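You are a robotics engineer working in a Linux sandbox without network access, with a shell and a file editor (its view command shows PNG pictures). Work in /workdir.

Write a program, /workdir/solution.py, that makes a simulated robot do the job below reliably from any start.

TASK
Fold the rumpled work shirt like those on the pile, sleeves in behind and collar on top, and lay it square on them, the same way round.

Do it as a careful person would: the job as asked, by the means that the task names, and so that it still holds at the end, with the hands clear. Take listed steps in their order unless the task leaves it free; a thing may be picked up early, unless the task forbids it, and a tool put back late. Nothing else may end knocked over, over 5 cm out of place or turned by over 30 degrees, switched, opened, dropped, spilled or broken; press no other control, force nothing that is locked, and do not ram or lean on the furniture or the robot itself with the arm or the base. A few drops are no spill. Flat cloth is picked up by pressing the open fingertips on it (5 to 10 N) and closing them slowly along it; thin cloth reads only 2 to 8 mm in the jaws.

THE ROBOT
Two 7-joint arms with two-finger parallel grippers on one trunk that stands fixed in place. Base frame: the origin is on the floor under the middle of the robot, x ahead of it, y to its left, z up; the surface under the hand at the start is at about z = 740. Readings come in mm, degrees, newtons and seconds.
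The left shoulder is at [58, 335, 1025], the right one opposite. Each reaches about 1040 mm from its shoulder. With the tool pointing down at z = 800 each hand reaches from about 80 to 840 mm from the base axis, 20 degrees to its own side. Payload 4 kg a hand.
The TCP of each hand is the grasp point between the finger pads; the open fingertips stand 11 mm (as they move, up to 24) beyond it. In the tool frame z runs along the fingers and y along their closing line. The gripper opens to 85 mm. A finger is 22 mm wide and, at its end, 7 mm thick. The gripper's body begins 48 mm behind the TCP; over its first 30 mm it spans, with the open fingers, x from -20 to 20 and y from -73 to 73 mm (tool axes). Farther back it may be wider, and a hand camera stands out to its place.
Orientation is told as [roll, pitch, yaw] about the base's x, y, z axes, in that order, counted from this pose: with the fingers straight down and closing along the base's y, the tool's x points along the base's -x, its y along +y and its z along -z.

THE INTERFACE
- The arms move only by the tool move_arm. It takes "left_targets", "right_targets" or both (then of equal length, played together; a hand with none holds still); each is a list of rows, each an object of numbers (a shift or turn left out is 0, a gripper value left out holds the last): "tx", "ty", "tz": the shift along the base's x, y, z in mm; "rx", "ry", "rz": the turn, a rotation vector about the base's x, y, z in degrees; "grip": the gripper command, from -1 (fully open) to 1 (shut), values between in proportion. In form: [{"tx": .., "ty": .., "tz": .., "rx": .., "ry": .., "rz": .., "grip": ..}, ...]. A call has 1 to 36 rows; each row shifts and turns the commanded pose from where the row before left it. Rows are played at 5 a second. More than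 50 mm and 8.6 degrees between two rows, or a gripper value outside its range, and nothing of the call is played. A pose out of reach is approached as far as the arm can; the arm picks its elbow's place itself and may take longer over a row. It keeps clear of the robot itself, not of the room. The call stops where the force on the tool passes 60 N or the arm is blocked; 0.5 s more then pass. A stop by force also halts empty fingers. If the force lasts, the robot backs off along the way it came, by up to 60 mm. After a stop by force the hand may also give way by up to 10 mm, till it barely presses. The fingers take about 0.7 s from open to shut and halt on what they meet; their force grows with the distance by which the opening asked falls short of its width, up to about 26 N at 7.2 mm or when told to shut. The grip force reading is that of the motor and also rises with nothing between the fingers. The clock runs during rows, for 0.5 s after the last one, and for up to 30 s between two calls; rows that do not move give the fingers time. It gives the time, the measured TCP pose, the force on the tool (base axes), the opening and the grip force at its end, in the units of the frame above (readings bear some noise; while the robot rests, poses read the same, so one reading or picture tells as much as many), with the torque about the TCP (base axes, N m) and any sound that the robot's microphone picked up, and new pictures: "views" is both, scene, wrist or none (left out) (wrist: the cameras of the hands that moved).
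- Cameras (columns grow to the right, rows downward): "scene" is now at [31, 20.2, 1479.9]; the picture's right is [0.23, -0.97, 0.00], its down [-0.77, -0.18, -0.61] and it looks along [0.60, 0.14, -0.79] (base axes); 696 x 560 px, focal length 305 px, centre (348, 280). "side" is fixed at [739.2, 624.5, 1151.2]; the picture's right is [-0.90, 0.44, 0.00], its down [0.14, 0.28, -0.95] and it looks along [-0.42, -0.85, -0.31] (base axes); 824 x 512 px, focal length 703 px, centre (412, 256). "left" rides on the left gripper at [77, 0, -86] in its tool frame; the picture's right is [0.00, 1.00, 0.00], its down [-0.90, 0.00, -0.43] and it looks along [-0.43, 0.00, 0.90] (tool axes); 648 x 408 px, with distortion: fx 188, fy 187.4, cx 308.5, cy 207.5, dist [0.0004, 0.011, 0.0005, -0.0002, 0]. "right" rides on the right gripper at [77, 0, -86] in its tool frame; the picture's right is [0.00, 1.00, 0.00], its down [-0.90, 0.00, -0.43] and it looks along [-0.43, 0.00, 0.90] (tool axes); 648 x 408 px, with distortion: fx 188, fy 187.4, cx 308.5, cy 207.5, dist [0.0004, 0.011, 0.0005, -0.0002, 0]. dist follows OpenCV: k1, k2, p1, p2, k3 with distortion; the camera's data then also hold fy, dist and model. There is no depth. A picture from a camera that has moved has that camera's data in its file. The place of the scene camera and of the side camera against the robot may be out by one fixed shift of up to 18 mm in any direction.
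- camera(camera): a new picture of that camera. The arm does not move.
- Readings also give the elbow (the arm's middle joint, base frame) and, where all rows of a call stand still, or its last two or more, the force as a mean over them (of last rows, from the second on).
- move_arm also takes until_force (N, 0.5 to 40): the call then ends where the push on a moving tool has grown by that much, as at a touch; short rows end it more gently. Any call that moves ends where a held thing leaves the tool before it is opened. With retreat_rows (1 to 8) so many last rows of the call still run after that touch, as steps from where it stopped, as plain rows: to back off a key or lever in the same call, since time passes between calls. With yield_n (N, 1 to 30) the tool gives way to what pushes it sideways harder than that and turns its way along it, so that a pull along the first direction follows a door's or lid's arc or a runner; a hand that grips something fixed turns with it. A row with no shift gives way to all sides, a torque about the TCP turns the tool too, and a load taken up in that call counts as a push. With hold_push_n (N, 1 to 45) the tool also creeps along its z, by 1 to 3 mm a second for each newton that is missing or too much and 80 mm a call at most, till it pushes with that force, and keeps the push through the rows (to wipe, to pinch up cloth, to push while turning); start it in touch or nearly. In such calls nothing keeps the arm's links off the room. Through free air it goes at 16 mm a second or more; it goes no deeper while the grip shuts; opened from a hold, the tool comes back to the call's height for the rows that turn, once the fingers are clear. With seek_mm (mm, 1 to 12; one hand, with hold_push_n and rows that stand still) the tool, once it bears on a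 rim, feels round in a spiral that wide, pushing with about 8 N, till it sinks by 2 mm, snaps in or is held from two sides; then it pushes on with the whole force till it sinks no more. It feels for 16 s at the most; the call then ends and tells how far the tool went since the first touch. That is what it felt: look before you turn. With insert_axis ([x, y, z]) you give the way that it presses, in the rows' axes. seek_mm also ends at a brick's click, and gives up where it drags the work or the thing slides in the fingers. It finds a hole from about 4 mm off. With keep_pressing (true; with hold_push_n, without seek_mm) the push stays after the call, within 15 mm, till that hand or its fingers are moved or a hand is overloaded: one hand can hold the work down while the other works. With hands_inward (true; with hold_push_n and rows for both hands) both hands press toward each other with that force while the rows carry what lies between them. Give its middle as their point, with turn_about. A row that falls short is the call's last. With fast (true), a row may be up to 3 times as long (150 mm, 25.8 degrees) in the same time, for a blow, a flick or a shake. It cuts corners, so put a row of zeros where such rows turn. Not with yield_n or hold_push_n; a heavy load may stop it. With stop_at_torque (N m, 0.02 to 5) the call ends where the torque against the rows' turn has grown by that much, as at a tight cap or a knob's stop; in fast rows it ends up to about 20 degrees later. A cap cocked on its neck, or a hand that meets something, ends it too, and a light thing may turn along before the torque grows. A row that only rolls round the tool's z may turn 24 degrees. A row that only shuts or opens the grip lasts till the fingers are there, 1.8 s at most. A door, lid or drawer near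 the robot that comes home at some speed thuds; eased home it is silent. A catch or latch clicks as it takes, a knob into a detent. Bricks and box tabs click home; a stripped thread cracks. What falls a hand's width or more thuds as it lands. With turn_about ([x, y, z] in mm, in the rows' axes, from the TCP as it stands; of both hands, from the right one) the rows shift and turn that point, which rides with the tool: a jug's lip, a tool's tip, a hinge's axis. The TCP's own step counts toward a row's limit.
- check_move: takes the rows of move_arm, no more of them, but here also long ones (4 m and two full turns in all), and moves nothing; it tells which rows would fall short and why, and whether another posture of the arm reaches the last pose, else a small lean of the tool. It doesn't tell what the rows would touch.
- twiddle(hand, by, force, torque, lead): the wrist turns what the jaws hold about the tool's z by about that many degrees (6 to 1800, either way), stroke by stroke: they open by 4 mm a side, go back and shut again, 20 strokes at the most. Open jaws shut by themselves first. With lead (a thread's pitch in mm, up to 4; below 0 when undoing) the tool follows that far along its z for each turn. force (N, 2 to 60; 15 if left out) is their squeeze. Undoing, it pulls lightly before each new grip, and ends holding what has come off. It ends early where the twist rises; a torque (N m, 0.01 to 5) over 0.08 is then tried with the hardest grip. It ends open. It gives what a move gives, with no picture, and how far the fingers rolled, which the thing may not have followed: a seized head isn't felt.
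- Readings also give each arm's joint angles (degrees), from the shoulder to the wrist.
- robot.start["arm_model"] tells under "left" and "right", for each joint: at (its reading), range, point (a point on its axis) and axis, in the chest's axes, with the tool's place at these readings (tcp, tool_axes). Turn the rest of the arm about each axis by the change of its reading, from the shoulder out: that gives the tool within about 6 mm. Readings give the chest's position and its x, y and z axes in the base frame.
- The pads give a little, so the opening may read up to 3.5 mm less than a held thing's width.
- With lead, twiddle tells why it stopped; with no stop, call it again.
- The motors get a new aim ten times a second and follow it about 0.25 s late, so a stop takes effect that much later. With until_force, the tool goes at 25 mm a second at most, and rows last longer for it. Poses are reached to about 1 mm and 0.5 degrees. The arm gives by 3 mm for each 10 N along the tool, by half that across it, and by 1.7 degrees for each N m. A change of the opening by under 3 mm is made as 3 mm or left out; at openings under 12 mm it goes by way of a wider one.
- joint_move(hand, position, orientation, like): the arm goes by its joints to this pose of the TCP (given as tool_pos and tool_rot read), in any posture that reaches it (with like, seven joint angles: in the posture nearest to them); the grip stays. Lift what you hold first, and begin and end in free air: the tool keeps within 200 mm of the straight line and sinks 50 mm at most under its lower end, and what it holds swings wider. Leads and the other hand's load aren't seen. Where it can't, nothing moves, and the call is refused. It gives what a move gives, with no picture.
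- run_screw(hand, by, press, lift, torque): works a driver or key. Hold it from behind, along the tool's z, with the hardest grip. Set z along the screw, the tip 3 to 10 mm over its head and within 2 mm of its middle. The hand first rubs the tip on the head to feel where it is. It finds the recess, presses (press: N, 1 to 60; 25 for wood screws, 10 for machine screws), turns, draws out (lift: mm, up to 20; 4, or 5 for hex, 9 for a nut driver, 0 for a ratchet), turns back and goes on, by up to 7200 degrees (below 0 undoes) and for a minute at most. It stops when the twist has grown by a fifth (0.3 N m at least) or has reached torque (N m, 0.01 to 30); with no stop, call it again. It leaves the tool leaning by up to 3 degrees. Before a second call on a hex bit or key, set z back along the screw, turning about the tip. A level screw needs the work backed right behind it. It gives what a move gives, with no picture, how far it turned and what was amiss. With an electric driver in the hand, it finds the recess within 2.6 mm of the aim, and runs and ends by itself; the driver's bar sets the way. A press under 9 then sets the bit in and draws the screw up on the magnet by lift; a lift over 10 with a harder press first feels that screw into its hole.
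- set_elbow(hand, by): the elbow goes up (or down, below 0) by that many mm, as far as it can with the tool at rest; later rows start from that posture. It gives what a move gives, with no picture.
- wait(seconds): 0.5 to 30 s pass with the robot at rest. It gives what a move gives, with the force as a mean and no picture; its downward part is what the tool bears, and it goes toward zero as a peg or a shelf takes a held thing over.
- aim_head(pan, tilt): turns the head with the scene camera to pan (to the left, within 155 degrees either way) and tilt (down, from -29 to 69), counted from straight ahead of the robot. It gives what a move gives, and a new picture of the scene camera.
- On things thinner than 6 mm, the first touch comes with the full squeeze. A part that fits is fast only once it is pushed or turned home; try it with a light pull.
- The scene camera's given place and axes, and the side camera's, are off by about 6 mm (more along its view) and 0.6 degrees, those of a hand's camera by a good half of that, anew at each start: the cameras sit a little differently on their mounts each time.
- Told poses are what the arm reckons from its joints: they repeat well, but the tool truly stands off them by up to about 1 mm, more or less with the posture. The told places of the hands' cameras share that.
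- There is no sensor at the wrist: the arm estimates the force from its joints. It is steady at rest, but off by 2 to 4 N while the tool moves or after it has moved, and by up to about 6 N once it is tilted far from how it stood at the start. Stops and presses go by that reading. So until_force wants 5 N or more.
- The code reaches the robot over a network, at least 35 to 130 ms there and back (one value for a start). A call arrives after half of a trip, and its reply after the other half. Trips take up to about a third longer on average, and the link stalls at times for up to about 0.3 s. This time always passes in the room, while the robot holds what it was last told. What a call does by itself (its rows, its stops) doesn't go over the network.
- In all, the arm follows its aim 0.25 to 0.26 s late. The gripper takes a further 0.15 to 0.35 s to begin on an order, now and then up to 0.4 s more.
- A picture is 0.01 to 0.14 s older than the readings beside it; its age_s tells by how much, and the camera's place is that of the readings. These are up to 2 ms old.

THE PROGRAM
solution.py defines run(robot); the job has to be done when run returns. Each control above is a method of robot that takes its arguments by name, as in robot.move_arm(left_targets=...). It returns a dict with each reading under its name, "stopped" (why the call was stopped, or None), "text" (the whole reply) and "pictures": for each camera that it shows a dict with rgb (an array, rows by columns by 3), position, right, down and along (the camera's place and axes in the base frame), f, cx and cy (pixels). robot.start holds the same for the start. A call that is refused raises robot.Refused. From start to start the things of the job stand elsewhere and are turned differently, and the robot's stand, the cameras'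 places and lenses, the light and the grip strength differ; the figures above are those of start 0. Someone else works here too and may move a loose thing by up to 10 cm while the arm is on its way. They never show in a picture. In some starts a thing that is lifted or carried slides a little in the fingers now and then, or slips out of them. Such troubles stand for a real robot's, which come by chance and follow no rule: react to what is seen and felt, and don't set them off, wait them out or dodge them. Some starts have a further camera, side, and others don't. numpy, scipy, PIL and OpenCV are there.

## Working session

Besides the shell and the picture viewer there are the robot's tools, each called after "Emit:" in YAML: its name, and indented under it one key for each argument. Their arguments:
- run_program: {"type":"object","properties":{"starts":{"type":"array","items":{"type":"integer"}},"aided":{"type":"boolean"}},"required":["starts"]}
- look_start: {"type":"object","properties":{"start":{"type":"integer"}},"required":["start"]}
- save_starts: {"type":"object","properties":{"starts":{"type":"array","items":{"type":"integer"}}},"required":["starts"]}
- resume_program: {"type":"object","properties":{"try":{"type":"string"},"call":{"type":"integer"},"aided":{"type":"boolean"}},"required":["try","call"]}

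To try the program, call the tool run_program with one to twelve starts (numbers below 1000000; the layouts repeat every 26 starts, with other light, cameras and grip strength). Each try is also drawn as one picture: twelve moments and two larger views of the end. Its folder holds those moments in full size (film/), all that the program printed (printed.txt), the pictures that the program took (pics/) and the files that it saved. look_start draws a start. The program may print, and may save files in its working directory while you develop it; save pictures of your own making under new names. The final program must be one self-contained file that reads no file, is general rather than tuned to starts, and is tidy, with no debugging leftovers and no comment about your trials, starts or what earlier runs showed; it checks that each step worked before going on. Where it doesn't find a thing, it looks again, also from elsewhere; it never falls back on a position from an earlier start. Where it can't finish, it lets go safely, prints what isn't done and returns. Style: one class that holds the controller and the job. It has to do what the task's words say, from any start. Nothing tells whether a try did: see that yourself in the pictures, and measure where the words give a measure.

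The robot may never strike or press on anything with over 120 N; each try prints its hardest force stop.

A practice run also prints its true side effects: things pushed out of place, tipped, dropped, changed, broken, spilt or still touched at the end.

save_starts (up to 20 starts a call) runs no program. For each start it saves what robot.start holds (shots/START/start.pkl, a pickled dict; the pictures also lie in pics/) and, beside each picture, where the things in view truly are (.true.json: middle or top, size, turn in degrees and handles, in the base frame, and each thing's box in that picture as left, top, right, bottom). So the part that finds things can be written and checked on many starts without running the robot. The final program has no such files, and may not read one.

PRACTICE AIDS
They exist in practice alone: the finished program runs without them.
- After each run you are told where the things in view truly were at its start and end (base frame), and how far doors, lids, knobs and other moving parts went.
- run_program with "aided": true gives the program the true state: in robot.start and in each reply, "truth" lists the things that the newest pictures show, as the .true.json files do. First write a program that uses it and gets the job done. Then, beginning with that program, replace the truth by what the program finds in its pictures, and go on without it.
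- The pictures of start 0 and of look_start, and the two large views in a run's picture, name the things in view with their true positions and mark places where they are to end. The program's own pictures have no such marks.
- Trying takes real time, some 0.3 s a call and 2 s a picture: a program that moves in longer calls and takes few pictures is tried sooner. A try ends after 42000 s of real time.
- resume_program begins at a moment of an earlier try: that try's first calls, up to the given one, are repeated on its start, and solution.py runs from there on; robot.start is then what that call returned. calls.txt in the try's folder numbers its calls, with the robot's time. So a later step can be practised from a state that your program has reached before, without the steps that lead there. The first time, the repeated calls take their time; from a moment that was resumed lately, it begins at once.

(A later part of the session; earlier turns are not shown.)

```bash
cd /workdir && sed -n 1,520p src/base.py
```

```text
"""Spread out a rumpled T-shirt, fold it like those on the pile and lay it on them."""
import cv2
import numpy as np
from scipy.optimize import minimize
from scipy.spatial.transform import Rotation

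HANDS = ("left", "right")
SHOULDER = {"left": np.array([58.0, 335.0, 1025.0]), "right": np.array([58.0, -335.0, 1025.0])}
UPPER_ARM, FOREARM, WRIST_TO_TIPS, TCP_TO_TIPS = 421.0, 314.0, 332.0, 22.0
TABLE, TABLE_DEPTH, PILE_TOP = 740.0, 720.0, 779.0
UP = np.array([0.0, 0.0, 1.0])
LEANS = np.radians(np.arange(-40, 121))

# Top view of the table: rows run toward the robot, columns to its right.
CELL, X_MAX, Y_MAX = 2.0, 1140.0, 1100.0
MAP_X, MAP_Y = np.meshgrid(np.arange(X_MAX, 100, -CELL), np.arange(Y_MAX, -Y_MAX, -CELL), indexing="ij")

# Half outlines in mm (across, toward the collar): the shirt from its hem, a folded one from its middle.
SHIRT = np.array([(0, 0), (240, 0), (240, 400), (292, 395), (365, 525), (207, 600), (88, 645), (75, 660),
                  (40, 644), (0, 640)], float)
FOLDED = np.array([(0, -179), (115, -176), (134, -165), (138, 140), (88, 165), (75, 180), (40, 166), (0, 163)], float)
FOLD, FOLDED_LENGTH = 140.0, 360.0

BLUE = 0.33  # cloth is at least this much bluer than the table
THINNEST_HOLD = 1.1  # jaws that read less are empty
NEAREST_HANG = 240.0  # hanging cloth stays this far ahead of the robot's middle


class Setback(Exception):
    """A step did not work out."""


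def unit(v):
    return np.asarray(v, float) / (np.linalg.norm(v) + 1e-9)


def heading(v):
    return float(np.degrees(np.arctan2(v[1], v[0])))


def toward(degrees):
    return np.array([np.cos(np.radians(degrees)), np.sin(np.radians(degrees))])


def wrap(degrees, period=360.0):
    return (degrees + period / 2) % period - period / 2


def above(xy, height):
    return np.array([xy[0], xy[1], TABLE + height])


def whole(half):
    """The closed outline that has this right half."""
    return np.vstack([half, half[-2::-1] * [-1, 1]])


def sample(line, step=10.0):
    """Evenly spaced points of a counter-clockwise line, and their outward normals."""
    points, normals = [], []
    for a, b in zip(line[:-1], line[1:]):
        count = max(1, int(round(np.linalg.norm(b - a) / step)))
        points += [a + (b - a) * (i + 0.5) / count for i in range(count)]
        normals += [unit([b[1] - a[1], a[0] - b[0]])] * count
    return np.array(points), np.array(normals)


def to_cell(xy):
    xy = np.asarray(xy, float)
    return np.stack([Y_MAX - xy[..., 1], X_MAX - xy[..., 0]], -1) / CELL


def to_xy(cell):
    cell = np.asarray(cell, float)
    return np.stack([X_MAX - cell[..., 1] * CELL, Y_MAX - cell[..., 0] * CELL], -1)


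def region(polygon, grow=0.0):
    """The map cells inside a polygon, or within `grow` mm of it."""
    mask = np.zeros(MAP_X.shape, np.uint8)
    corners = [np.round(to_cell(polygon)).astype(np.int32)]
    cv2.fillPoly(mask, corners, 1)
    if grow:
        cv2.polylines(mask, corners, True, 1, int(2 * grow / CELL))
    return mask > 0


def outlines(mask, least_area):
    """The outer outlines of a mask's patches in the base frame, largest first."""
    mask = cv2.morphologyEx(mask.astype(np.uint8), cv2.MORPH_OPEN, np.ones((3, 3), np.uint8))
    found = cv2.findContours(mask, cv2.RETR_EXTERNAL, cv2.CHAIN_APPROX_NONE)[0]
    found = sorted(found, key=cv2.contourArea, reverse=True)
    return [to_xy(c[:, 0]) for c in found if cv2.contourArea(c) * CELL ** 2 >= least_area]


def depth_map(outline):
    """For each map cell, how far it lies inside the outline (negative outside)."""
    inside = region(outline).astype(np.uint8)
    return CELL * (cv2.distanceTransform(inside, cv2.DIST_L2, 5) - cv2.distanceTransform(1 - inside, cv2.DIST_L2, 5))


def lookup(image, xy):
    cells = to_cell(xy).astype(np.float32).reshape(-1, np.shape(xy)[-2], 2)
    values = cv2.remap(image, cells, None, cv2.INTER_LINEAR, borderMode=cv2.BORDER_REPLICATE)
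    return values.reshape(np.shape(xy)[:-1])


def place(pose, points):
    """Pattern points on the table; a pose is (x, y, heading of the collar)."""
    along = toward(pose[2])
    return np.asarray(pose[:2]) + np.asarray(points, float) @ np.array([[along[1], -along[0]], along])


def unplace(pose, points):
    along = toward(pose[2])
    return (np.asarray(points, float) - pose[:2]) @ np.array([[along[1], -along[0]], along]).T


def misfit(depth, inner, outer, cap):
    """How badly points 6 mm inside and outside a pattern's edge agree with a depth map."""
    error = (np.abs(lookup(depth, inner) - 6) + np.abs(lookup(depth, outer) + 6)) / 2
    return np.minimum(error, cap).mean(-1)


def refine(depth, edge, pose, cap=15.0):
    """The pose near the given one at which a pattern's edge fits best, and its misfit."""
    inner, outer = edge[0] - 6 * edge[1], edge[0] + 6 * edge[1]
    middle = edge[0].mean(0)
    start = np.append(place(pose, middle), pose[2])
    best = minimize(lambda p: misfit(depth, place(p, inner - middle), place(p, outer - middle), cap), start,
                    method="Nelder-Mead", options={"initial_simplex": start + np.vstack([np.zeros(3), np.diag([8, 8, 3])]),
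                                                   "xatol": 0.2, "fatol": 0.01})
    return np.append(place(best.x, -middle), best.x[2]), float(best.fun)


def search(depth, outline, edge, anchor, headings):
    """The best pose of a pattern's edge with its anchor point somewhere on the outline."""
    spots = outline[::5, None]
    tried = []
    for angle in headings:
        inner, outer = (place((0, 0, angle), edge[0] + side * edge[1] - anchor) for side in (-6, 6))
        cost = misfit(depth, spots + inner, spots + outer, 80.0)
        tried.append((cost.min(), angle, spots[cost.argmin(), 0] - place((0, 0, angle), anchor)))
    tried.sort(key=lambda entry: entry[0])
    return min((refine(depth, edge, (*origin, angle), 80.0) for _, angle, origin in tried[:4]), key=lambda fit: fit[1])


def project(picture, points):
    """Pixel places of base-frame points, and whether each lies well in front of the camera."""
    rays = (points - picture["position"]).astype(np.float32)
    ahead = rays @ np.float32(picture["along"])
    seen = ahead > 0.45 * np.linalg.norm(rays, axis=-1)
    ahead = np.maximum(ahead, 1.0)
    x, y = rays @ np.float32(picture["right"]) / ahead, rays @ np.float32(picture["down"]) / ahead
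    x, y = np.clip(x, -3, 3), np.clip(y, -3, 3)
    k1, k2, p1, p2, k3 = picture.get("dist", np.zeros(5))
    r2 = x * x + y * y
    radial = 1 + r2 * (k1 + r2 * (k2 + r2 * k3))
    u = picture["cx"] + picture["f"] * (x * radial + 2 * p1 * x * y + p2 * (r2 + 2 * x * x))
    v = picture["cy"] + picture.get("fy", picture["f"]) * (y * radial + p1 * (r2 + 2 * y * y) + 2 * p2 * x * y)
    return u.astype(np.float32), v.astype(np.float32), seen


def table_tint(tints):
    """The typical value among those near to grey, which is the table in this camera's colour cast."""
    tint = 0.05
    for reach in (0.3, 0.2):
        near = tints[np.abs(tints - tint) < reach]
        tint = np.median(near) if len(near) else tint
    return tint


def top_view(pictures, height):
    """Hand-camera pictures merged on a level plane: colours, and how much bluer than the table they are."""
    points = np.dstack([MAP_X, MAP_Y, np.full_like(MAP_X, height)])
    total = np.zeros(MAP_X.shape + (4,), np.float32)
    weights = np.full(MAP_X.shape, 1e-12, np.float32)
    for picture in pictures:
        u, v, seen = project(picture, points)
        clear_rows = picture["cy"] + 0.13 * picture["f"]  # the gripper fills the rows below
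        margin = np.minimum(np.minimum(u, picture["rgb"].shape[1] - 1 - u), np.minimum(v, clear_rows - v))
        nearness = 2e5 / ((points - picture["position"]) ** 2).sum(-1)
        weight = (np.clip(margin / 15, 0, 1) * seen * nearness ** 4).astype(np.float32)
        smooth = cv2.GaussianBlur(picture["rgb"].astype(np.float32), (0, 0), 0.7)
        colours = cv2.remap(smooth, u, v, cv2.INTER_LINEAR)
        blue = np.log((colours[..., 2] + 6) / (colours[..., 0] + 6))
        blue -= table_tint(blue[(weight > 0.004) & (MAP_X > 380) & (MAP_X < 900)])
        total += weight[..., None] * np.dstack([colours, blue])
        weights += weight
    total /= weights[..., None]
    return total[..., :3], total[..., 3]


def least_lean(hand, tip, outward, duck=0.0):
    """The least lean of the fingers toward `outward` (degrees) with which the arm reaches `tip`, or None.

    With `duck` (up to 1) the hand leans more, which keeps its wrist from under the other arm.
    """
    wanted = duck * np.clip((np.linalg.norm((tip - SHOULDER[hand])[:2]) - 400) / 10, 0, 40)
    leans = LEANS[np.argsort(np.abs(LEANS - np.radians(wanted)), kind="stable")]
    fingers = np.column_stack([np.outer(np.sin(leans), outward), -np.cos(leans)])
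    wrist = tip - WRIST_TO_TIPS * fingers - SHOULDER[hand]
    reach = np.linalg.norm(wrist, axis=1)
    level = np.copysign(np.hypot(wrist[:, 0], wrist[:, 1]) + 1e-6, wrist[:, :2] @ (tip - SHOULDER[hand])[:2])
    bend = np.arccos(np.clip((reach ** 2 + FOREARM ** 2 - UPPER_ARM ** 2) / (2 * reach * FOREARM), -1, 1))
    rise = np.arctan2(wrist[:, 2], level) - bend
    forearm = np.column_stack([wrist[:, :2] * (np.cos(rise) / level)[:, None], np.sin(rise)])
    fits = (reach < 718) & (reach > 275) & ((forearm * fingers).sum(1) > -0.25) & (rise - leans > -1.24)
    return float(np.degrees(leans[fits.argmax()])) if fits.any() else None


def leaning(outward, degrees):
    return Rotation.from_rotvec(np.array([outward[1], -outward[0], 0.0]) * degrees, degrees=True)


def attitude(hand, tip, yaw, duck=0.0):
    """The hand's orientation at `tip`: turned by `yaw`, and as upright as its reach allows."""
    offset = tip - SHOULDER[hand]
    outward = unit(offset[:2])
    lean = least_lean(hand, tip, outward, duck)
    if lean is None:
        lean = np.degrees(np.arctan2(np.linalg.norm(offset[:2]), -offset[2]))
    return leaning(outward, lean) * Rotation.from_euler("z", yaw, degrees=True)


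def yaw_for(hand, xy, closing):
    """Of the two yaws that close the fingers along `closing`, the one with the camera on the outer side."""
    neutral = heading(np.asarray(xy[:2]) - SHOULDER[hand][:2]) + 180
    return neutral + wrap(closing - 90 - neutral, 180)


def opening(width):
    return float(np.clip(1 - width / 42.5, -1, 1))


def retraction(width):
    """How far the fingertips stand back from the fingertip point at this opening."""
    return 55.15 - np.sqrt(57.15 ** 2 - (width / 2 - 5.5) ** 2)


class View:
    """The shirt as seen from above."""

    def __init__(self, colours, blue, outline):
        self.colours, self.blue, self.outline = colours, blue, outline
        self.depth = depth_map(outline)

    def nearest(self, xy):
        return self.outline[np.linalg.norm(self.outline - xy, axis=1).argmin()]

    def farthest(self, direction):
        return self.outline[(self.outline @ direction).argmax()]

    def normal(self, xy):
        """The way out of the cloth at a point of the outline."""
        ring = np.array([toward(angle) for angle in range(0, 360, 10)])
        return -unit((np.clip(lookup(self.depth, xy + 35 * ring), -4, 4)[:, None] * ring).sum(0))

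    def rim(self, xy, give=35.0, inset=13.0):
        """Where and how to pinch the rim nearest to a point: (place, closing heading, its leeway)."""
        point = self.nearest(xy)
        normal = self.normal(point)
        return point - inset * normal, heading(normal), give

    def lettering(self):
        """The places of the white print on the chest."""
        inside = self.depth > 10
        if not inside.any():
            return np.zeros((0, 2))
        red = self.colours[..., 0]
        white = inside & (red > 1.55 * np.median(red[inside])) & (self.blue < 0.6 * np.median(self.blue[inside]))
        return np.column_stack([MAP_X[white], MAP_Y[white]])

    def face_up(self, pose):
        return (np.linalg.norm(self.lettering() - place(pose, (0, 470)), axis=1) < 130).sum() > 40

    def side(self, sign):
        """Pose and misfit of the shirt's side seam, sleeve and shoulder: +1 right of the collar, -1 left of it."""
        points, normals = sample(np.vstack([(210, 0), SHIRT[1:]]))
        return search(self.depth, self.outline, (points * [sign, 1], normals * [sign, 1]),
                      np.array([240.0 * sign, 300.0]), range(0, 360, 6))

    def frame(self, guess, half_width):
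        """Pose on the line from the hem's middle to the collar, hem corners, neck, and the collar's misfit."""
        points, normals = sample(whole(SHIRT), 6.0)
        top = (points[:, 1] > 500) & (np.abs(points[:, 0]) < min(half_width, 200))
        collar, cost = min((refine(self.depth, (points[top], normals[top]), np.append(place(guess, shift), guess[2]))
                            for shift in ((0, 0), (-25, 0), (25, 0), (0, -25))), key=lambda fit: fit[1])
        corners = {sign: self.farthest(place((0, 0, guess[2]), (sign, -1.3))) for sign in (1, -1)}
        hem, neck = (corners[1] + corners[-1]) / 2, place(collar, SHIRT[-1])
        return np.append(hem, heading(neck - hem)), corners, np.append(neck, collar[2]), cost

    def edges(self, pose, along):
        """The outline's left and right end, across the shirt, at this distance from the hem."""
        points = unplace(pose, self.outline)
        across = points[np.abs(points[:, 1] - along) < 6, 0]
        return np.array([across.min(), across.max()]) if len(across) else np.zeros(2)

    def ends(self, pose, across):
        """The outline's lower and upper end, along the shirt, at this distance from its middle line."""
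        points = unplace(pose, self.outline)
        along = points[np.abs(points[:, 0] - across) < 6, 1]
        return np.array([along.min(), along.max()]) if len(along) else np.zeros(2)

    def creases(self, pose, half_width, start, end):
        """The share of a panel of the shirt that shows the dark lines of creases."""
        panel = region(place(pose, [(-half_width, start), (half_width, start), (half_width, end), (-half_width, end)]))
        shade = cv2.GaussianBlur(np.log(self.colours[..., 2] + 6), (0, 0), 1.5)
        dark = cv2.morphologyEx(shade, cv2.MORPH_BLACKHAT, np.ones((11, 11), np.uint8)) > 0.07
        return float(dark[panel & (self.depth > 12)].sum() / panel.sum())


class ShirtFolder:
    def __init__(self, robot):
        self.robot = robot
        self.state = dict(robot.start)
        self.yaw = {hand: 180.0 for hand in HANDS}
        self.duck = {hand: 0.0 for hand in HANDS}
        self.holding = set()
        self.edge = 230.0
        self.middle, self.axis, self.room = 0.0, 550.0, 760.0
        self.pile = self.pile_home = None
        self.collar, self.turning = 1, 0.0

    # ---- moving ----

    def call(self, control, **arguments):
        reply = getattr(self.robot, control)(**arguments)
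        self.state.update(reply)
        return reply

    def orientation(self, hand):
        return Rotation.from_euler("xyz", self.state[hand + "_tool_rot"], degrees=True)

    def tip(self, hand):
        return np.array(self.state[hand + "_tool_pos"]) - TCP_TO_TIPS * self.orientation(hand).apply(UP)

    def swivel(self, hand):
        """By how many degrees the elbow stands turned from its highest place; positive is away from the other arm."""
        wrist = self.tip(hand) + WRIST_TO_TIPS * self.orientation(hand).apply(UP) - SHOULDER[hand]
        elbow = self.state[hand + "_elbow"] - SHOULDER[hand]
        sideways = unit(np.cross(UP, wrist))
        turn = np.degrees(np.arctan2(elbow @ sideways, elbow @ np.cross(unit(wrist), sideways)))
        return float(turn if hand == "left" else -turn)

    def play(self, poses, fast=False, views="none"):
        """Take the hands through equally long lists of (fingertip point, orientation, grip or None)."""
        most_mm, most_degrees = (145.0, 20.0) if fast else (49.5, 8.5)
        steps = {hand: [] for hand in poses}
        last = {hand: (np.array(self.state[hand + "_tool_pos"]), self.orientation(hand)) for hand in poses}
        for stage in zip(*poses.values()):
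            changes = {}
            for hand, (tip, orientation, grip) in zip(poses, stage):
                tcp = tip + TCP_TO_TIPS * orientation.apply(UP)
                changes[hand] = (tcp - last[hand][0], (orientation * last[hand][1].inv()).as_rotvec(degrees=True), grip)
                last[hand] = (tcp, orientation)
            count = 1 + int(max(max(np.linalg.norm(shift) / most_mm, np.linalg.norm(turn) / most_degrees)
                                for shift, turn, _ in changes.values()))
            for hand, (shift, turn, grip) in changes.items():
                row = dict(zip(("tx", "ty", "tz", "rx", "ry", "rz"), (np.append(shift, turn) / count).tolist()))
                steps[hand] += [row if grip is None else dict(row, grip=grip)] * count
        total = len(next(iter(steps.values())))
        for first in range(0, total, 36):
            reply = self.call("move_arm", fast=fast, views=views if first + 36 >= total else "none",
                              **{hand + "_targets": rows[first:first + 36] for hand, rows in steps.items()})
            if reply["stopped"]:
                raise Setback(f"the arms were stopped ({reply['stopped']})")
        for hand in poses:
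            if np.linalg.norm(np.array(self.state[hand + "_tool_pos"]) - last[hand][0]) > 25:
                raise Setback(f"the {hand} hand fell short")
        return reply

    def glide(self, ways, step=46.0, ease=2, yaws=None, straighten=False, views="none"):
        """Move the fingertips together along polylines, starting and ending gently."""
        lines = {hand: np.vstack([self.tip(hand), way]) for hand, way in ways.items()}
        turns = {hand: (yaws or {}).get(hand, self.yaw[hand]) - self.yaw[hand] for hand in ways}
        legs = np.max([np.linalg.norm(np.diff(line, axis=0), axis=1) for line in lines.values()], axis=0)
        marks = np.append(0, np.cumsum(legs + 1e-6))
        count = ease + 1 + int(max(marks[-1] / step, max(map(abs, turns.values())) / (step / 7)))
        pace = np.minimum(ease + 1, np.minimum(np.arange(1, count + 1), np.arange(count, 0, -1)))
        poses = {}
        for hand, line in lines.items():
            poses[hand] = []
            for done in np.cumsum(pace) / pace.sum():
                tip = np.array([np.interp(done * marks[-1], marks, line[:, axis]) for axis in range(3)])
                duck = self.duck[hand] * (1 - done * straighten)
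                poses[hand].append((tip, attitude(hand, tip, self.yaw[hand] + done * turns[hand], duck), None))
            self.yaw[hand] += turns[hand]
            self.duck[hand] = duck
        return self.play(poses, fast=step > 48, views=views)

    def home(self, hands=HANDS):
        for hand in hands:
            side = np.sign(SHOULDER[hand][1])
            self.call("joint_move", hand=hand, position=[480, 290 * side, 1100], orientation=[0, 0, 180],
                      like=[6, 20, 0, 75, 0, 85, -6 * side])
            self.yaw[hand], self.duck[hand] = 180.0, 0.0

    def raise_elbows(self, hands=HANDS):
        """Turning the wrists makes the elbows wander; put them back on top."""
        for hand in hands:
            if abs(self.swivel(hand)) > 9:
                self.call("set_elbow", hand=hand, by=300)

    # ---- seeing ----

    def scan(self, columns):
        """Hand-camera pictures of the table's whole depth; `columns` gives the y of each hand that looks."""
        rows = [(self.edge + 150, 0.0), (min(self.edge + 420, 640.0), max(0.0, (self.edge - 200) / 9))]
        if np.mean([self.tip(hand)[0] for hand in columns]) > self.edge + 300:
            rows.reverse()
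        pictures = []
        for x, lean in rows:
            poses = {}
            for hand, y in columns.items():
                tip = np.array([x + 5 * lean, y, 1075.0])
                upright = attitude(hand, tip, 180.0)
                tilted = leaning((1, 0), lean) * Rotation.from_euler("z", 180, degrees=True)
                poses[hand] = [(tip, tilted if lean and (least_lean(hand, tip, (1, 0)) or 0) < lean else upright, -1.0)]
                self.yaw[hand] = 180.0
            reply = self.play(poses, fast=True, views="wrist")
            pictures += [reply["pictures"][hand] for hand in columns]
        self.raise_elbows()
        return pictures

    def find_workspace(self):
        """Find the table's edge, the pile, and the free stretch of table between it and the other things."""
        for columns in ({"left": 290, "right": -290}, {"left": 450, "right": -150}):
            pictures = self.scan(columns)
            blue = top_view(pictures, PILE_TOP - 7)[1]
            fits = [self.fit_pile(outline) for outline in outlines(blue > BLUE, 50000)]
            if fits and min(cost for _, cost in fits) < 14:
                break
        else:
            raise Setback("the pile was not found")
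        self.pile = min(fits, key=lambda fit: fit[1])[0]
        colours, blue = top_view(pictures, TABLE + 4)
        rows, columns = (MAP_X[:, 0] < 430) & (MAP_X[:, 0] > 170), np.abs(MAP_Y[0]) < 350
        band, bare = colours[rows][:, columns], (blue[rows][:20, columns] < 0.2).all(0)
        change = np.median(np.abs(band / (np.median(band[:20], axis=0) + 1) - 1).max(-1)[:, bare], axis=1)
        self.edge = float(MAP_X[rows, 0][np.argmax(change > 0.22)]) if change.max() > 0.22 else 200.0
        grey = colours.mean(-1)
        other = (grey > 1.3 * cv2.medianBlur(np.minimum(grey, 255).astype(np.uint8), 91)) | (blue < -0.35)
        other &= (MAP_X > self.edge + 30) & (MAP_X < self.edge + 450) & (cv2.erode(grey, np.ones((25, 25))) > 5)
        for outline in outlines(blue > 0.25, 15000):
            other &= ~region(outline, 25)
        self.locate_pile()
        right = place(self.pile, whole(FOLDED))[:, 1].max() + 8
        left = min([y for y in (o[:, 1].min() for o in outlines(other, 400)) if y > right + 300], default=right + 780)
        self.room = left - right
        self.middle = float(np.clip(100, min(right + 380, (left + right) / 2), max(left - 380, (left + right) / 2)))
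        self.axis = float(np.clip(self.edge + 325, 555, 660))

    @staticmethod
    def fit_pile(outline):
        depth = depth_map(outline)
        return min((refine(depth, sample(whole(FOLDED)), (*outline.mean(0), angle), 30.0) for angle in (-20, 0, 20)),
                   key=lambda fit: fit[1])

    def locate_pile(self, height=PILE_TOP - 6):
        """Measure the pile from straight above; returns that view of it."""
        for _ in range(3):
            y = self.pile[1]
            if self.tip("left")[1] < y + 560:
                self.glide({"left": [[450, max(y + 600, 250), 1075]]}, step=120, ease=0, yaws={"left": 180.0})
            colours, blue = top_view(self.scan({"right": max(y, -640.0)}), height)
            patches = outlines((blue > BLUE) & region(place(self.pile, whole(FOLDED)), 130), 50000)
            if patches:
                pose, cost = self.fit_pile(patches[0])
                moved = np.linalg.norm(pose[:2] - self.pile[:2])
                self.pile = pose
                if moved < 80:
                    return View(colours, blue, patches[0])
        raise Setback("the pile was not found again")

    def survey(self, height=4.0):
        colours, blue = top_view(self.scan({"left": self.middle + 210, "right": self.middle - 210}), TABLE + height)
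        return self.shirt_in(colours, blue)

    def shirt_in(self, colours, blue):
        pile = np.vstack([place(self.pile, whole(FOLDED)) + shift for shift in ((0, 6), (30, -70), (-30, -70))])
        cloth = (blue > BLUE) & ~region(cv2.convexHull(np.float32(pile))[:, 0], 12) & (MAP_X > self.edge - 90)
        patches = outlines(cloth, 8000)
        if not patches:
            raise Setback("the shirt was not found")
        return View(colours, blue, patches[0])

    # ---- handling cloth ----

    def pinch_pose(self, hand, xy, normal, give, floor, scoop=0.0, duck=0.0):
        """Fingertip point, orientation, yaw and awkwardness of a pinch with both fingertips on the table."""
        options = []
        for closing in normal + np.linspace(-give, give, 9):
            outward = toward(closing + 90)
            radial = outward @ unit(xy - SHOULDER[hand][:2])
            outward = outward * np.sign(radial + 1e-6)
            lean = least_lean(hand, above(xy + WRIST_TO_TIPS * np.radians(scoop) * toward(closing), floor), outward, duck)
            if lean is not None and abs(lean) < 56:
                yaw = yaw_for(hand, xy, closing + self.turning / 2) - self.turning / 2
                turn = leaning(outward, lean) * leaning(toward(closing), -scoop) * Rotation.from_euler("z", yaw, degrees=True)
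                tip = above(xy, floor + 9 * abs(np.sin(np.radians(lean))))
                options.append((tip, turn, yaw, (1 - duck) * abs(lean) + 0.15 * abs(closing - normal) + 80 * duck * (1 - abs(radial))))
        return min(options, key=lambda option: option[3], default=(None, None, None, np.inf))

    def approach(self, goals, width, height=105.0):
        """Turn the wrists where they are, then bring each hand to hover over its (fingertip point, orientation, yaw)."""
        ready, hover = {}, {}
        for hand, (tip, turn, self.yaw[hand]) in goals.items():
            ready[hand] = [(self.tip(hand), attitude(hand, self.tip(hand), self.yaw[hand]), opening(width))]
            hover[hand] = [(tip + height * turn.apply(UP), turn, None)]
        for poses in (ready, hover):
            self.play(poses, fast=True)
            self.raise_elbows(goals)

    def pinch(self, spots, width=44.0, floor=0.5, scoop=0.0, lift=30.0, descent=(105, 14, 5)):
        """Press the open fingertips on the cloth at each hand's spot, shut them, lift, and check the hold."""
        goals = {hand: self.pinch_pose(hand, *spot, floor, scoop, self.duck[hand])[:3] for hand, spot in spots.items()}
        if any(tip is None for tip, _, _ in goals.values()):
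            raise Setback("the cloth is out of reach")
        self.approach(goals, width, descent[0])
```

```bash
cd /workdir && sed -n 520,860p src/base.py; cat src/devbot.py
```

```text
        self.approach(goals, width, descent[0])
        grasp = {hand: [(tip + height * UP, turn, None) for height in descent[1:]]
                 + [(tip, turn, None), (tip, turn, 1.0), (tip + lift * UP, turn, None)] for hand, (tip, turn, _) in goals.items()}
        self.holding |= set(spots)
        self.play(grasp)
        self.check_hold()

    def pinch_layers(self, rims, width, scoops, floor=0.0):
        """Pinch a thick edge: the inner finger rests on top while the outer one slides along the table toward it."""
        stages, goals = {}, {}
        for hand, (xy, normal, give) in rims.items():
            yaw = self.pinch_pose(hand, xy - width / 2 * toward(normal), normal, give, 0.0, scoops[1], self.duck[hand])[2]
            if yaw is None:
                raise Setback("the cloth is out of reach")
            closing = normal + wrap(yaw + 90 - normal, 180)
            count = int(width / 12)
            stages[hand] = []
            for gap, scoop in zip(np.linspace(width, 14, count), np.linspace(*scoops, count)):
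                height = floor + (gap / 2 + 7) * np.sin(np.radians(scoop)) - retraction(gap)
                tip, turn, _, _ = self.pinch_pose(hand, xy - (width - gap / 2) * toward(closing), closing, 0.0, height, scoop, self.duck[hand])
                if tip is None:
                    raise Setback("the cloth is out of reach")
                stages[hand].append((tip, turn, opening(gap)))
            goals[hand] = (*stages[hand][0][:2], yaw)
        self.approach(goals, width)
        self.holding |= set(rims)
        self.play({hand: [(poses[0][0] + height * UP, poses[0][1], None) for height in (22, 9, 0)] for hand, poses in stages.items()}, views="both")
        self.note("down", **{hand: poses[0][0] for hand, poses in stages.items()})
        self.play({hand: poses[1:] + [(*poses[-1][:2], 1.0)] for hand, poses in stages.items()}, views="both")
        self.note("shut", **{hand: poses[-1][0] for hand, poses in stages.items()})
        self.check_hold()

    def check_hold(self):
        for hand in self.holding:
            if self.state[hand + "_width"] < THINNEST_HOLD:
                raise Setback(f"the {hand} hand holds no cloth")

    def carry(self, ways, **options):
        self.glide(ways, **options)
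        self.check_hold()

    def release(self, wipes, width=24.0):
        """Open the fingers a little and stroke outward by each hand's shift, which lays the pinched end flat."""
        poses = {}
        for hand, shift in wipes.items():
            tip, turn = self.tip(hand), self.orientation(hand)
            way = [tip + np.append(shift, 0) / 2, tip + np.append(shift, 0), tip + np.append(shift, 90)]
            poses[hand] = [(tip, turn, opening(width))] + [
                (p, attitude(hand, p, self.yaw[hand], self.duck[hand]), None) for p in way]
            self.duck[hand] = 0.0
        self.holding -= set(wipes)
        self.play(poses)

    def lay(self, ends, drop, turn=0.0):
        """Hang the cloth from both hands, then let it down moving away from the robot till they are at `ends`."""
        far = np.mean([xy[0] for xy in ends.values()])
        travel = min(drop + 12, far - NEAREST_HANG)

        def way(*stations):
            return {hand: [above((far - travel + ahead, xy[1]) + ahead / travel * np.array([xy[0] - far, 0]), height)
                           for ahead, height in stations] for hand, xy in ends.items()}

        yaws = {hand: yaw_for(hand, ends[hand], self.yaw[hand] + 90) for hand in HANDS}
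        yaws = {hand: self.yaw[hand] + np.clip(yaws[hand] + turn - self.yaw[hand], -60, 60) for hand in HANDS}
        self.carry(way((0, drop + 40)), step=85, ease=3, yaws=yaws)
        self.carry(way((15, travel - 20), (0.8 * travel, 0.22 * travel), (travel, 8)), ease=1)
        self.release({"left": np.array([38.0, 15.0]), "right": np.array([38.0, -15.0])})

    # ---- spreading the shirt out ----

    def trail(self, spot, **pinch):
        """Hang the shirt from one spot and let it down in a line; its lowest corner ends up at the left."""
        hand = min(HANDS, key=lambda h: self.pinch_pose(h, *spot, 0.0, pinch.get("scoop", 0))[3] + 20 * (h == "right"))
        other = HANDS[hand == "left"]
        x, y = self.edge + 240, min(self.middle + 280, 600.0 if hand == "left" else 330.0)
        if other == "right":
            self.glide({other: [[440, min(spot[0][1] - 330, self.middle - 520, -250), 1075]]}, step=120, ease=0)
        else:
            self.glide({other: [[440, y + 330, 1075]]}, step=120, ease=0)
        self.pinch({hand: spot}, **pinch)
        self.carry({hand: [above((x, y), 790)]}, step=90, ease=3)
        self.carry({hand: [above((x, y), 660), above((x, max(y - 560, self.middle - 280)), 70)]}, step=60, ease=1)
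        self.release({hand: np.array([0.0, -10.0])}, width=70)

    def lay_by_diagonal(self, view):
        """Hang the shirt from the corner at its left end, take its lowest corner too, and lay it out between them."""
        x, y = self.edge + 220, self.middle - 170
        self.play({"right": [(np.array([x - 20, y - 260, 1030]), Rotation.from_euler("z", 180, degrees=True), -1.0)]}, fast=True)
        self.pinch({"left": view.rim(view.farthest([0, 1]), give=40)})
        self.carry({"left": [above((x, y), 860)]}, step=90, ease=3)
        self.carry({"left": [above((x, y + 10), 770), above((x, y + 380), 420)]}, step=60, ease=1)
        tail = self.shirt_in(*top_view([self.call("camera", camera="right")["pictures"]["right"]], TABLE + 4))
        self.pinch({"right": tail.rim(tail.farthest([0, -1]), give=40)})
        half, far = min(360.0, self.room / 2 - 30), min(self.edge + 530, 850.0)
        ends = {"left": np.array([far, self.middle + half]), "right": np.array([far, self.middle - half])}
        self.lay(ends, 530)
        return list(ends.values())

    def lay_by_side(self, view, pose, sign):
        """Take one side by its shoulder and hem corner and lay the shirt along the table."""
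        c = self.collar
        upper, lower = HANDS[::c]
        shoulder = np.array([235.0, 587.0] if sign * c < 0 else [290.0, 560.0])
        near = view.outline[np.linalg.norm(view.outline - place(pose, (240 * sign, 0)), axis=1) < 110]
        corner = near[(near @ place((0, 0, pose[2]), (0.6 * sign, -1))).argmax()] if len(near) else place(pose, (240 * sign, 0))
        spots = {upper: view.rim(place(pose, shoulder * [sign, 1]), give=30), lower: view.rim(corner, give=40)}
        self.pinch(spots)
        target = (self.axis, self.middle - 330 * c, 90 * c)
        ends = {upper: place(target, (shoulder - (4, 22)) * [c, 1]), lower: place(target, (228 * c, 18))}
        self.lay(ends, 365 + shoulder[0] / 2 + 110, turn=wrap(90 - heading(spots["left"][0] - spots["right"][0])) / 2)

    def flat_pose(self, view):
        """The shirt's pose if it lies smooth and face down along the table, else None."""
        points, normals = sample(whole(SHIRT))
        body = np.abs(points[:, 0]) < 241
        guess = search(view.depth, view.outline, (points[body], normals[body]), np.zeros(2),
                       range(90 * self.collar - 24, 90 * self.collar + 30, 6))[0]
        pose, corners, neck, cost = view.frame(guess, 200)
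        widths = [np.ptp(view.edges(pose, along)) for along in (40, 200, 330)]
        self.note("flat?", pose=pose, collar=cost, length=np.linalg.norm(neck[:2] - pose[:2]), skew=wrap(neck[2] - pose[2]),
                  hem=wrap(heading(corners[-1] - corners[1]) - 90 - pose[2]), widths=widths, up=view.face_up(pose),
                  creases=view.creases(pose, FOLD, 30, 600))
        flat = (cost < 6 and 620 < np.linalg.norm(neck[:2] - pose[:2]) < 680 and abs(wrap(neck[2] - pose[2])) < 9
                and abs(wrap(heading(corners[-1] - corners[1]) - 90 - pose[2])) < 8 and min(widths) > 425
                and view.creases(pose, FOLD, 30, 600) < 0.03 and not view.face_up(pose))
        return pose if flat else None

    def spread(self, first):
        """Lay the shirt flat and face down along the table; returns its view and pose."""
        ends = []
        for _ in range(5):
            view = self.survey()
            pose = self.flat_pose(view)
            if pose is not None:
                return view, pose
            sides = []
            for sign in (1, -1):
                pose, cost = view.side(sign)
                expected = any(np.linalg.norm(place(pose, (240 * sign, 0)) - end) < 130 for end in ends)
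                self.note("side", sign=sign, pose=pose, cost=cost, expected=expected, up=view.face_up(pose))
                if cost < (20 if expected else 9.5):
                    sides.append((cost - 6 * (view.face_up(pose) == (sign * wrap(pose[2]) < 0)), sign, pose))
            _, sign, pose = min(sides, key=lambda side: side[0], default=(0, 0, None))
            if sign:
                self.collar = 1 if wrap(pose[2]) > 0 else -1
                self.lay_by_side(view, pose, sign)
                ends = [np.array([self.axis + 240, self.middle - 330 * self.collar])]
                continue
            self.trail(view.rim(view.farthest(first), give=30, inset=28), width=56, floor=7, scoop=12, descent=(170, 80, 50, 25, 10))
            ends = self.lay_by_diagonal(self.survey())
        raise Setback("the shirt would not lie flat")

    # ---- folding ----

    def fold_over(self, spots, targets, rise, pull_in):
        """Swing the pinched edge over in an arc from `spots` to `targets`."""
        inward = unit(spots["left"] - spots["right"]) * pull_in / 2
        ways = {}
        for hand, nearer in zip(HANDS, (-inward, inward)):
            middle, radius = (spots[hand] + targets[hand]) / 2 + nearer, (spots[hand] - targets[hand]) / 2
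            ways[hand] = [above(middle + radius * np.cos(angle), rise + 0.8 * np.linalg.norm(radius) * np.sin(angle))
                          for angle in np.radians([25, 50, 75, 105, 130, 155, 180])]
        self.carry(ways, step=max(36.0, min(46.0, np.linalg.norm(radius) / 5)), ease=1)

    def fold_side(self, view, pose, sign):
        upper, lower = HANDS[::self.collar]
        corner = view.farthest(place((0, 0, pose[2]), (sign, -1.3)))
        out = min(330.0, pose[0] - self.edge - 12) if sign != self.collar else 290.0
        spots = {upper: view.rim(place(pose, (out * sign, 600 - 0.475 * (out - 207))), give=30), lower: view.rim(corner, give=40)}
        self.pinch(spots, lift=15)
        held = {hand: spot[0] for hand, spot in spots.items()}
        slack = {upper: 44, lower: 22}
        targets = {hand: place(pose, unplace(pose, xy) * [-1, 1] + [sign * (2 * FOLD + slack[hand]), 0]) for hand, xy in held.items()}
        self.fold_over(held, targets, 14, 16)
        self.release({hand: place((0, 0, pose[2]), (-wipe * sign, 0)) for hand, wipe in ((upper, 32), (lower, 50))})

    def fold_sides(self, view, pose):
        for sign in (self.collar, -self.collar):
            self.fold_side(view, pose, sign)
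            view = self.survey(7)
            self.note("sides", edges=[view.edges(pose, a) for a in (40, 150, 300, 450, 570)], neck=unplace(pose, view.frame(pose, 120)[2][:2]))
        return view, pose

    def far_and_near(self, spots):
        """The hands for two spots that lie one behind the other; the near one ducks under the far one's arm."""
        far, near = min((HANDS, HANDS[::-1]), key=lambda hands: max(
            self.pinch_pose(hand, *spot, 3.0)[3] for hand, spot in zip(hands, spots)) + 8 * (hands[0] == "right"))
        self.duck[near] = 1.0
        return far, near

    def roll_over(self, spots, way, drag, reach, cruise, last):
        """Pinch the strip's right end at two spots, pull it back by `drag`, then roll it over by `reach` along `way`."""
        spots = sorted(spots, key=lambda spot: -spot[0][0])
        spots = dict(zip(self.far_and_near(spots), spots))
        self.pinch(spots, width=44, floor=2.0, scoop=4, lift=20)
        if drag:
            self.carry({hand: [above(spot[0] + 8 * way, 70), above(spot[0] + (12 - drag) * way, 70)] for hand, spot in spots.items()}, ease=1)
        stations = ((30, 75), (110, cruise), (reach - 150, cruise), (reach - 40, 42), (reach, last))
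        self.carry({hand: [above(spot[0] + (ahead - drag) * way, height) for ahead, height in stations] for hand, spot in spots.items()}, ease=1)
        self.release({hand: 58 * way for hand in HANDS})

    def fold_hem(self, view, pose, cruise):
        pose, corners, neck, cost = view.frame(pose, 120)
        length, along = np.linalg.norm(neck[:2] - pose[:2]), toward(pose[2])
        spots = []
        for sign, side in zip((-1, 1), view.edges(pose, 40)):
            across = side - 26 * sign
            spots.append((place(pose, (across, view.ends(pose, across)[0] + 14)), pose[2] + 180, 45.0))
        shoulders = max(300.0, place(self.pile, whole(FOLDED))[:, 1].max() + 345)
        drag = max(0.0, place(pose, (0, 620))[1] - shoulders)
        drag *= drag > 40
        self.roll_over(spots, along, drag, 2 * (length + 15 - FOLDED_LENGTH) - 26 - 36 - 14, cruise, 18)
        pose = np.append(pose[:2] - drag * along, pose[2])
        view = self.survey(12)
        self.note("package", edges=[view.edges(pose, a) for a in (350, 400, 500, 570)], ends=[view.ends(pose, a) for a in (-115, -75, 0, 75, 115)])
        return view, pose

    def fold_chest(self, view, pose, cruise):
        pose, corners, neck, cost = view.frame(pose, 120)
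        length, along = np.linalg.norm(neck[:2] - pose[:2]), toward(pose[2])
        spots = []
        for sign, side in zip((-1, 1), view.edges(pose, length - 60)):
            across = side - 20 * sign
            spots.append((place(pose, (across, view.ends(pose, across)[1] - 14)), pose[2] - 12 * sign, 40.0))
        hem = min(self.middle + 250, max(220.0, place(self.pile, whole(FOLDED))[:, 1].max() + 330))
        drag = max(0.0, pose[1] - hem)
        drag *= drag > 20
        self.roll_over(spots, -along, drag, sum(unplace(pose, s[0])[1] for s in spots) - 20 - 2 * (length + 1 - FOLDED_LENGTH), cruise, 13)
        pose = np.append(place(pose, (0, drag)), pose[2] + 180)
        view = self.survey(14)
        self.note("package", edges=[view.edges(pose, a) for a in (-250, -150, -50, -20)], ends=[view.ends(pose, a) for a in (-115, -75, 0, 75, 115)])
        return view, pose

    # ---- stacking ----

    def slide_pile(self, target, lean=0.0):
        """Push the pile sideways to the pose `target` with the right hand's spread fingertips, low on its side."""
        way = target[:2] - self.pile[:2]
        across = place((0, 0, self.pile[2]), (1, 0))
        normal = heading(across * np.sign(way @ across))
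        slant = np.clip(wrap(heading(way) - normal), -28, 28)
        push = toward(normal + slant)
        contact = self.pile[:2] - push * (FOLD + 9) / np.cos(np.radians(slant))
        distance = way @ push
        yaw = yaw_for("right", contact + way / 2, self.pile[2])

        def low(mark, height=0.0):
            xy, turn = contact + mark * push, (target[2] - self.pile[2]) * np.clip(2 * mark / distance, 0, 1)
            for skew in range(0, 50, 5):
                tilt = least_lean("right", above(xy, 0), toward(self.pile[2] + turn - 90 + skew))
                if tilt is not None and tilt < 30:
                    break
            else:
                raise Setback("the pile's side is out of reach")
            pitched = leaning(toward(self.pile[2] + turn - 90 + skew), max(lean, tilt) if tilt > -1 else tilt)
            turn = pitched * Rotation.from_euler("z", yaw + turn, degrees=True)
            return above(xy, height + 2.5 + np.abs(turn.as_matrix()[2, :2]) @ [11, 39] - retraction(64)), turn, opening(64)

        self.approach({"right": (*low(-45)[:2], yaw)}, 64)
        marks = np.append([-45, -30, -15, 0, 12], np.linspace(30, max(distance - 10, 30), 2 + int(distance / 36)))
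        self.play({"right": [low(-45, 15)] + [low(mark) for mark in marks[marks < distance]]
                   + [low(distance), low(distance - 40, 5), low(distance - 40, 150)]})
        self.yaw["right"] += target[2] - self.pile[2]
        self.pile = np.append(self.pile[:2] + distance * push, target[2])

    def fetch_pile(self, view):
        """Slide the pile toward the folded shirt if the left hand could not otherwise reach its far corner."""
        self.locate_pile()
        corner = place(self.pile, (-115, 125)) - SHOULDER["left"][:2]
        wanted = -corner[1] - np.sqrt(max(800.0 ** 2 - corner[0] ** 2, 0))
        room = view.outline[:, 1].min() - place(self.pile, whole(FOLDED))[:, 1].max() - 45
        if min(wanted, room) > 30:
            if self.pile_home is None:
                self.pile_home = self.pile.copy()
            self.slide_pile(self.pile + [0, min(wanted, room), 0])
            self.locate_pile()

    def return_pile(self):
        self.locate_pile(PILE_TOP + 8)
        for _ in range(3):
            if self.pile_home is None or abs(self.pile_home[1] - self.pile[1]) < 15:
                return
            self.slide_pile(self.pile_home, lean=15.0 * (self.pile_home[1] < self.pile[1]))
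            self.locate_pile(PILE_TOP + 8)

    def lay_on_pile(self, pose, across, held, hang, turn, flip):
        """Lift the package from where `pose` lies, turn it, and lay it on the pile, fold first."""
        self.carry({hand: [above(place(pose, (across[hand], held - back * hang)), rise * hang + 15)
                           for back, rise in ((0, 0.1), (0.25, 0.6), (0.7, 1.0), (0.75, 1.15))] for hand in HANDS}, views="both")
        middle, start = place(pose, (0, held - 0.75 * hang)), place(self.pile, (0, -182))
        yaws = {hand: self.yaw[hand] + turn for hand in HANDS}
        yaws = {hand: np.clip(yaw, *(heading(self.pile[:2] - SHOULDER[hand][:2]) + 180 + np.array([-115, 115]))) for hand, yaw in yaws.items()}
        lift = PILE_TOP - TABLE
        self.carry({hand: [above(place((*(middle + (start - middle) * done), pose[2] + turn * done), (across[hand], 0)), hang + lift + 35)
                           for done in np.linspace(0.2, 1, 5)] for hand in HANDS}, yaws=yaws, ease=4, straighten=True, views="both")
        self.carry({hand: [above(place(self.pile, (flip * across[hand], -180 + ahead * hang)), lift + 22 + rise * (hang - 22))
                           for ahead, rise in ((0, 1), (0.05, 0.93), (0.25, 0.76), (0.55, 0.47), (0.85, 0.16), (1, 0))] for hand in HANDS},
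                   step=36, ease=2, views="both")

    def stack_a(self, view, pose, scoops):
        pose, _, neck, _ = view.frame(pose, 120)
        pose = np.append(neck[:2] - place((0, 0, pose[2]), (0, 657)), pose[2])
        sides = view.edges(pose, 590)
        across = {"left": sides[1] - 24, "right": sides[0] + 24}
        top = {hand: view.ends(pose, across[hand])[1] for hand in HANDS}
        self.note("stack", pose=pose, sides=sides, top=list(top.values()))
        self.duck["right"] = 1.0
        self.pinch_layers({"left": (place(pose, (across["left"], top["left"] + 7)), pose[2], 15.0),
                           "right": (place(pose, (across["right"], top["right"] + 7)), pose[2] + 10, 15.0)}, 82, scoops)
        held = np.mean([unplace(pose, self.tip(hand)[:2])[1] for hand in HANDS])
        across = {hand: unplace(pose, self.tip(hand)[:2])[0] - sides.mean() for hand in HANDS}
        pose = np.append(place(pose, (sides.mean(), 0)), pose[2])
        self.lay_on_pile(pose, across, held, FOLDED_LENGTH - (672 - held), wrap(self.pile[2] + 180 - pose[2]), -1)
        self.release({hand: place((0, 0, self.pile[2]), (0, 110)) for hand in HANDS}, width=36)

    def stack_b(self, view, pose):
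        """`pose` stands on the hidden hem, heading toward the collar."""
        sides = view.edges(pose, -30)
        top = max(view.ends(pose, a)[1] for a in (-75, 75))
        self.note("stack", pose=pose, sides=sides, top=top)
        self.duck["left"], self.turning = 0.0, -120.0
        self.pinch_layers({"left": (place(pose, (sides[0] - 7, -30)), pose[2] + 90, 20.0),
                           "right": (place(pose, (sides[1] + 7, -30)), pose[2] - 90, 20.0)}, 56, (8, 12))
        across = {hand: unplace(pose, self.tip(hand)[:2])[0] - sides.mean() for hand in HANDS}
        held = np.mean([unplace(pose, self.tip(hand)[:2])[1] for hand in HANDS])
        pose = np.append(place(pose, (sides.mean(), 0)), pose[2])
        bottom = view.ends(pose, 0)[0]
        self.turning, self.duck['left'] = 0.0, 2.0
        self.lay_on_pile(pose, across, held, held - (top + bottom) / 2 + 180, wrap(self.pile[2] - pose[2]), 1)
        self.release({hand: place((0, 0, self.pile[2]), (58 * np.sign(across[hand]), 0)) for hand in HANDS}, width=30)

    def note(self, what, **facts):
        pass
import sys,os,time,pickle,traceback; sys.path.insert(0,'/workdir/src')
from base import *
def rnd(v):
    try: return np.round(np.array(v,float),3 if np.abs(np.array(v,float)).max()<1 else 1).tolist()
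    except Exception: return v
class Dev(ShirtFolder):
    def __init__(s,robot):
        super().__init__(robot); s.f=open('log.txt','a'); s.n=0; s.t0=time.time(); s.truth=robot.start.get('truth')
    def log(s,*a): print(*a,file=s.f,flush=True)
    def note(s,what,**k): s.log('   >>',what,*[f'{a}={rnd(b)}' for a,b in k.items()])
    def call(s,control,**k):
        r=super().call(control,**k); s.n+=1; st=s.state
        f=lambda k:np.round(st[k]).astype(int).tolist()
        who=[x.name for x in traceback.extract_stack()[::-1]]; who=[w for w in who if w not in('play','glide','carry','call')][:2]
        rows=len(k.get('left_targets') or k.get('right_targets') or [])
        lean=lambda h:int(np.degrees(np.arccos(min(1,s.orientation(h).apply(UP)[2]))))
        s.log(f"#{s.n} [{st['t']:.1f}|{time.time()-s.t0:.0f}] {'<'.join(who)}({rows})",*[f"{h[0].upper()}{s.tip(h).round().astype(int).tolist()} w{st[h+'_width']} t{lean(h)} F{int(np.linalg.norm(st[h+'_wrist_force']))} j3,7:{int(st[h+'_joint angles'][2])},{int(st[h+'_joint angles'][6])}" for h in HANDS],r.get('stopped') or '',*[l[:200] for l in r.get('text','').split('\n') if 'reach' in l or 'sound' in l or 'CLOSE' in l])
        if who[0]=='pinch' and k.get('fast') is False: open('texts.txt','a').write(f"#{s.n}\n{r['text']}\n")
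        if r.get('truth') and r.get('pictures') and s.n%1==0:
            s.truth=r['truth']
        return r
    def dump(s,v):
        cv2.imwrite(f'map{s.n:03d}.png',np.clip(v.colours[...,::-1],0,255).astype(np.uint8))
        np.savez_compressed(f'view{s.n:03d}.npz',c=np.clip(v.colours,0,255).astype(np.uint8),b=v.blue.astype(np.float16),o=v.outline)
        pickle.dump({k:x for k,x in s.__dict__.items() if k in('edge','middle','axis','room','pile','yaw','pile_home')},open(f'state{s.n:03d}.pkl','wb'))
        for t in s.truth or []:
            if 'rumpled' in t['name']: s.log('     T',np.array(t['own_corners']).astype(int).tolist(),'neck',np.array(t['neck']).astype(int).tolist(),t['lies_open'],t['top_z'])
    def carry(s,ways,**k):
        k.setdefault('views','scene'); return super().carry(ways,**k)
    def survey(s,*a):
        v=super().survey(*a); s.dump(v); return v
    def locate_pile(s,*a):
        v=super().locate_pile(*a); s.note('pile',pose=s.pile,true=[t['centre']+[t['yaw']+90] for t in s.truth or [] if 'folded' in t['name']]); return v
```

```bash
cd /workdir && ls runs/015_start22 runs/015_start22/pics | head -150; python3 dev/zoom.py z 3 1.4 015_start22/58 015_start22/67 015_start22/78 015_start22/87 015_start22/113; cat dev/zoom.py dev/lg.py
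```

```text
runs/015_start22:
calls.txt
film
film.png
log.txt
map009.png
map020.png
map037.png
map047.png
map058.png
map067.png
map078.png
map087.png
map113.png
pics
printed.txt
solution.py
state009.pkl
state020.pkl
state037.pkl
state047.pkl
state058.pkl
state067.pkl
state078.pkl
state087.pkl
state113.pkl
texts.txt
view009.npz
view020.npz
view037.npz
view047.npz
view058.npz
view067.npz
view078.npz
view087.npz
view113.npz

runs/015_start22/pics:
000_left.json
000_left.png
000_right.json
000_right.png
000_scene.json
000_scene.png
000_side.json
000_side.png
005_left.json
005_left.png
005_right.json
005_right.png
006_left.json
006_left.png
006_right.json
006_right.png
007_right.json
007_right.png
009_right.json
009_right.png
010_scene.json
010_scene.png
011_left.json
011_left.png
011_right.json
011_right.png
012_left.json
012_left.png
012_right.json
012_right.png
022_scene.json
022_scene.png
023_scene.json
023_scene.png
025_left.json
025_left.png
025_right.json
025_right.png
027_left.json
027_left.png
027_right.json
027_right.png
036_scene.json
036_scene.png
037_scene.json
037_scene.png
038_right.json
038_right.png
043_scene.json
043_scene.png
044_scene.json
044_scene.png
046_left.json
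046_left.png
046_right.json
046_right.png
047_left.json
047_left.png
047_right.json
047_right.png
054_scene.json
054_scene.png
055_scene.json
055_scene.png
057_left.json
057_left.png
057_right.json
057_right.png
058_left.json
058_left.png
058_right.json
058_right.png
068_scene.json
068_scene.png
069_scene.json
069_scene.png
071_left.json
071_left.png
071_right.json
071_right.png
072_left.json
072_left.png
072_right.json
072_right.png
080_scene.json
080_scene.png
082_left.json
082_left.png
082_right.json
082_right.png
083_left.json
083_left.png
083_right.json
083_right.png
093_scene.json
093_scene.png
095_left.json
095_left.png
095_right.json
095_right.png
096_left.json
096_left.png
096_right.json
096_right.png
102_scene.json
102_scene.png
104_left.json
104_left.png
104_right.json
104_right.png
105_left.json
105_left.png
# zoom.py out cols scale files... : crop around the shirt outline stored in viewNNN.npz
import sys,cv2,numpy as np
sys.path.insert(0,'/workdir/src'); from base import to_cell
out,cols,sc=sys.argv[1],int(sys.argv[2]),float(sys.argv[3]); ims=[]
for f in sys.argv[4:]:
    r,n=f.split('/'); d=np.load(f'/workdir/runs/{r}/view{int(n):03d}.npz'); c=to_cell(d['o']); a,b=np.maximum(c.min(0)-15,0).astype(int),(c.max(0)+15).astype(int)
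    im=np.clip((d['c'][a[1]:b[1],a[0]:b[0],::-1].astype(float)-20)*1.6,0,255).astype(np.uint8); im=cv2.resize(im,None,fx=sc,fy=sc,interpolation=cv2.INTER_CUBIC)
    cv2.putText(im,f.replace('_start','.'),(4,14),0,.45,(0,255,255),1); ims.append(im)
sys.path.insert(0,'/workdir/dev'); from montage import montage
cv2.imwrite(f'/workdir/view/{out}.png',montage(ims,cols))
import re,sys
for l in open(f'/workdir/runs/{sys.argv[1]}/log.txt'):
    if re.match(r"#\d+ \S+ (scan|raise_el|approach|home|locate)",l) and ("reach" not in l or "] raise_el" in l): continue
    n=re.match(r'#(\d+)',l)
    if n: cur=int(n.group(1))
    if len(sys.argv)>2 and ('cur' not in dir() or not int(sys.argv[2])<=cur<=int(sys.argv[3])): continue
    print(re.sub(r' j3,7:\S+| F[0-4]\b|(?<=\d)\.0\b','',l.rstrip()).replace(', ',',')[:240])
```

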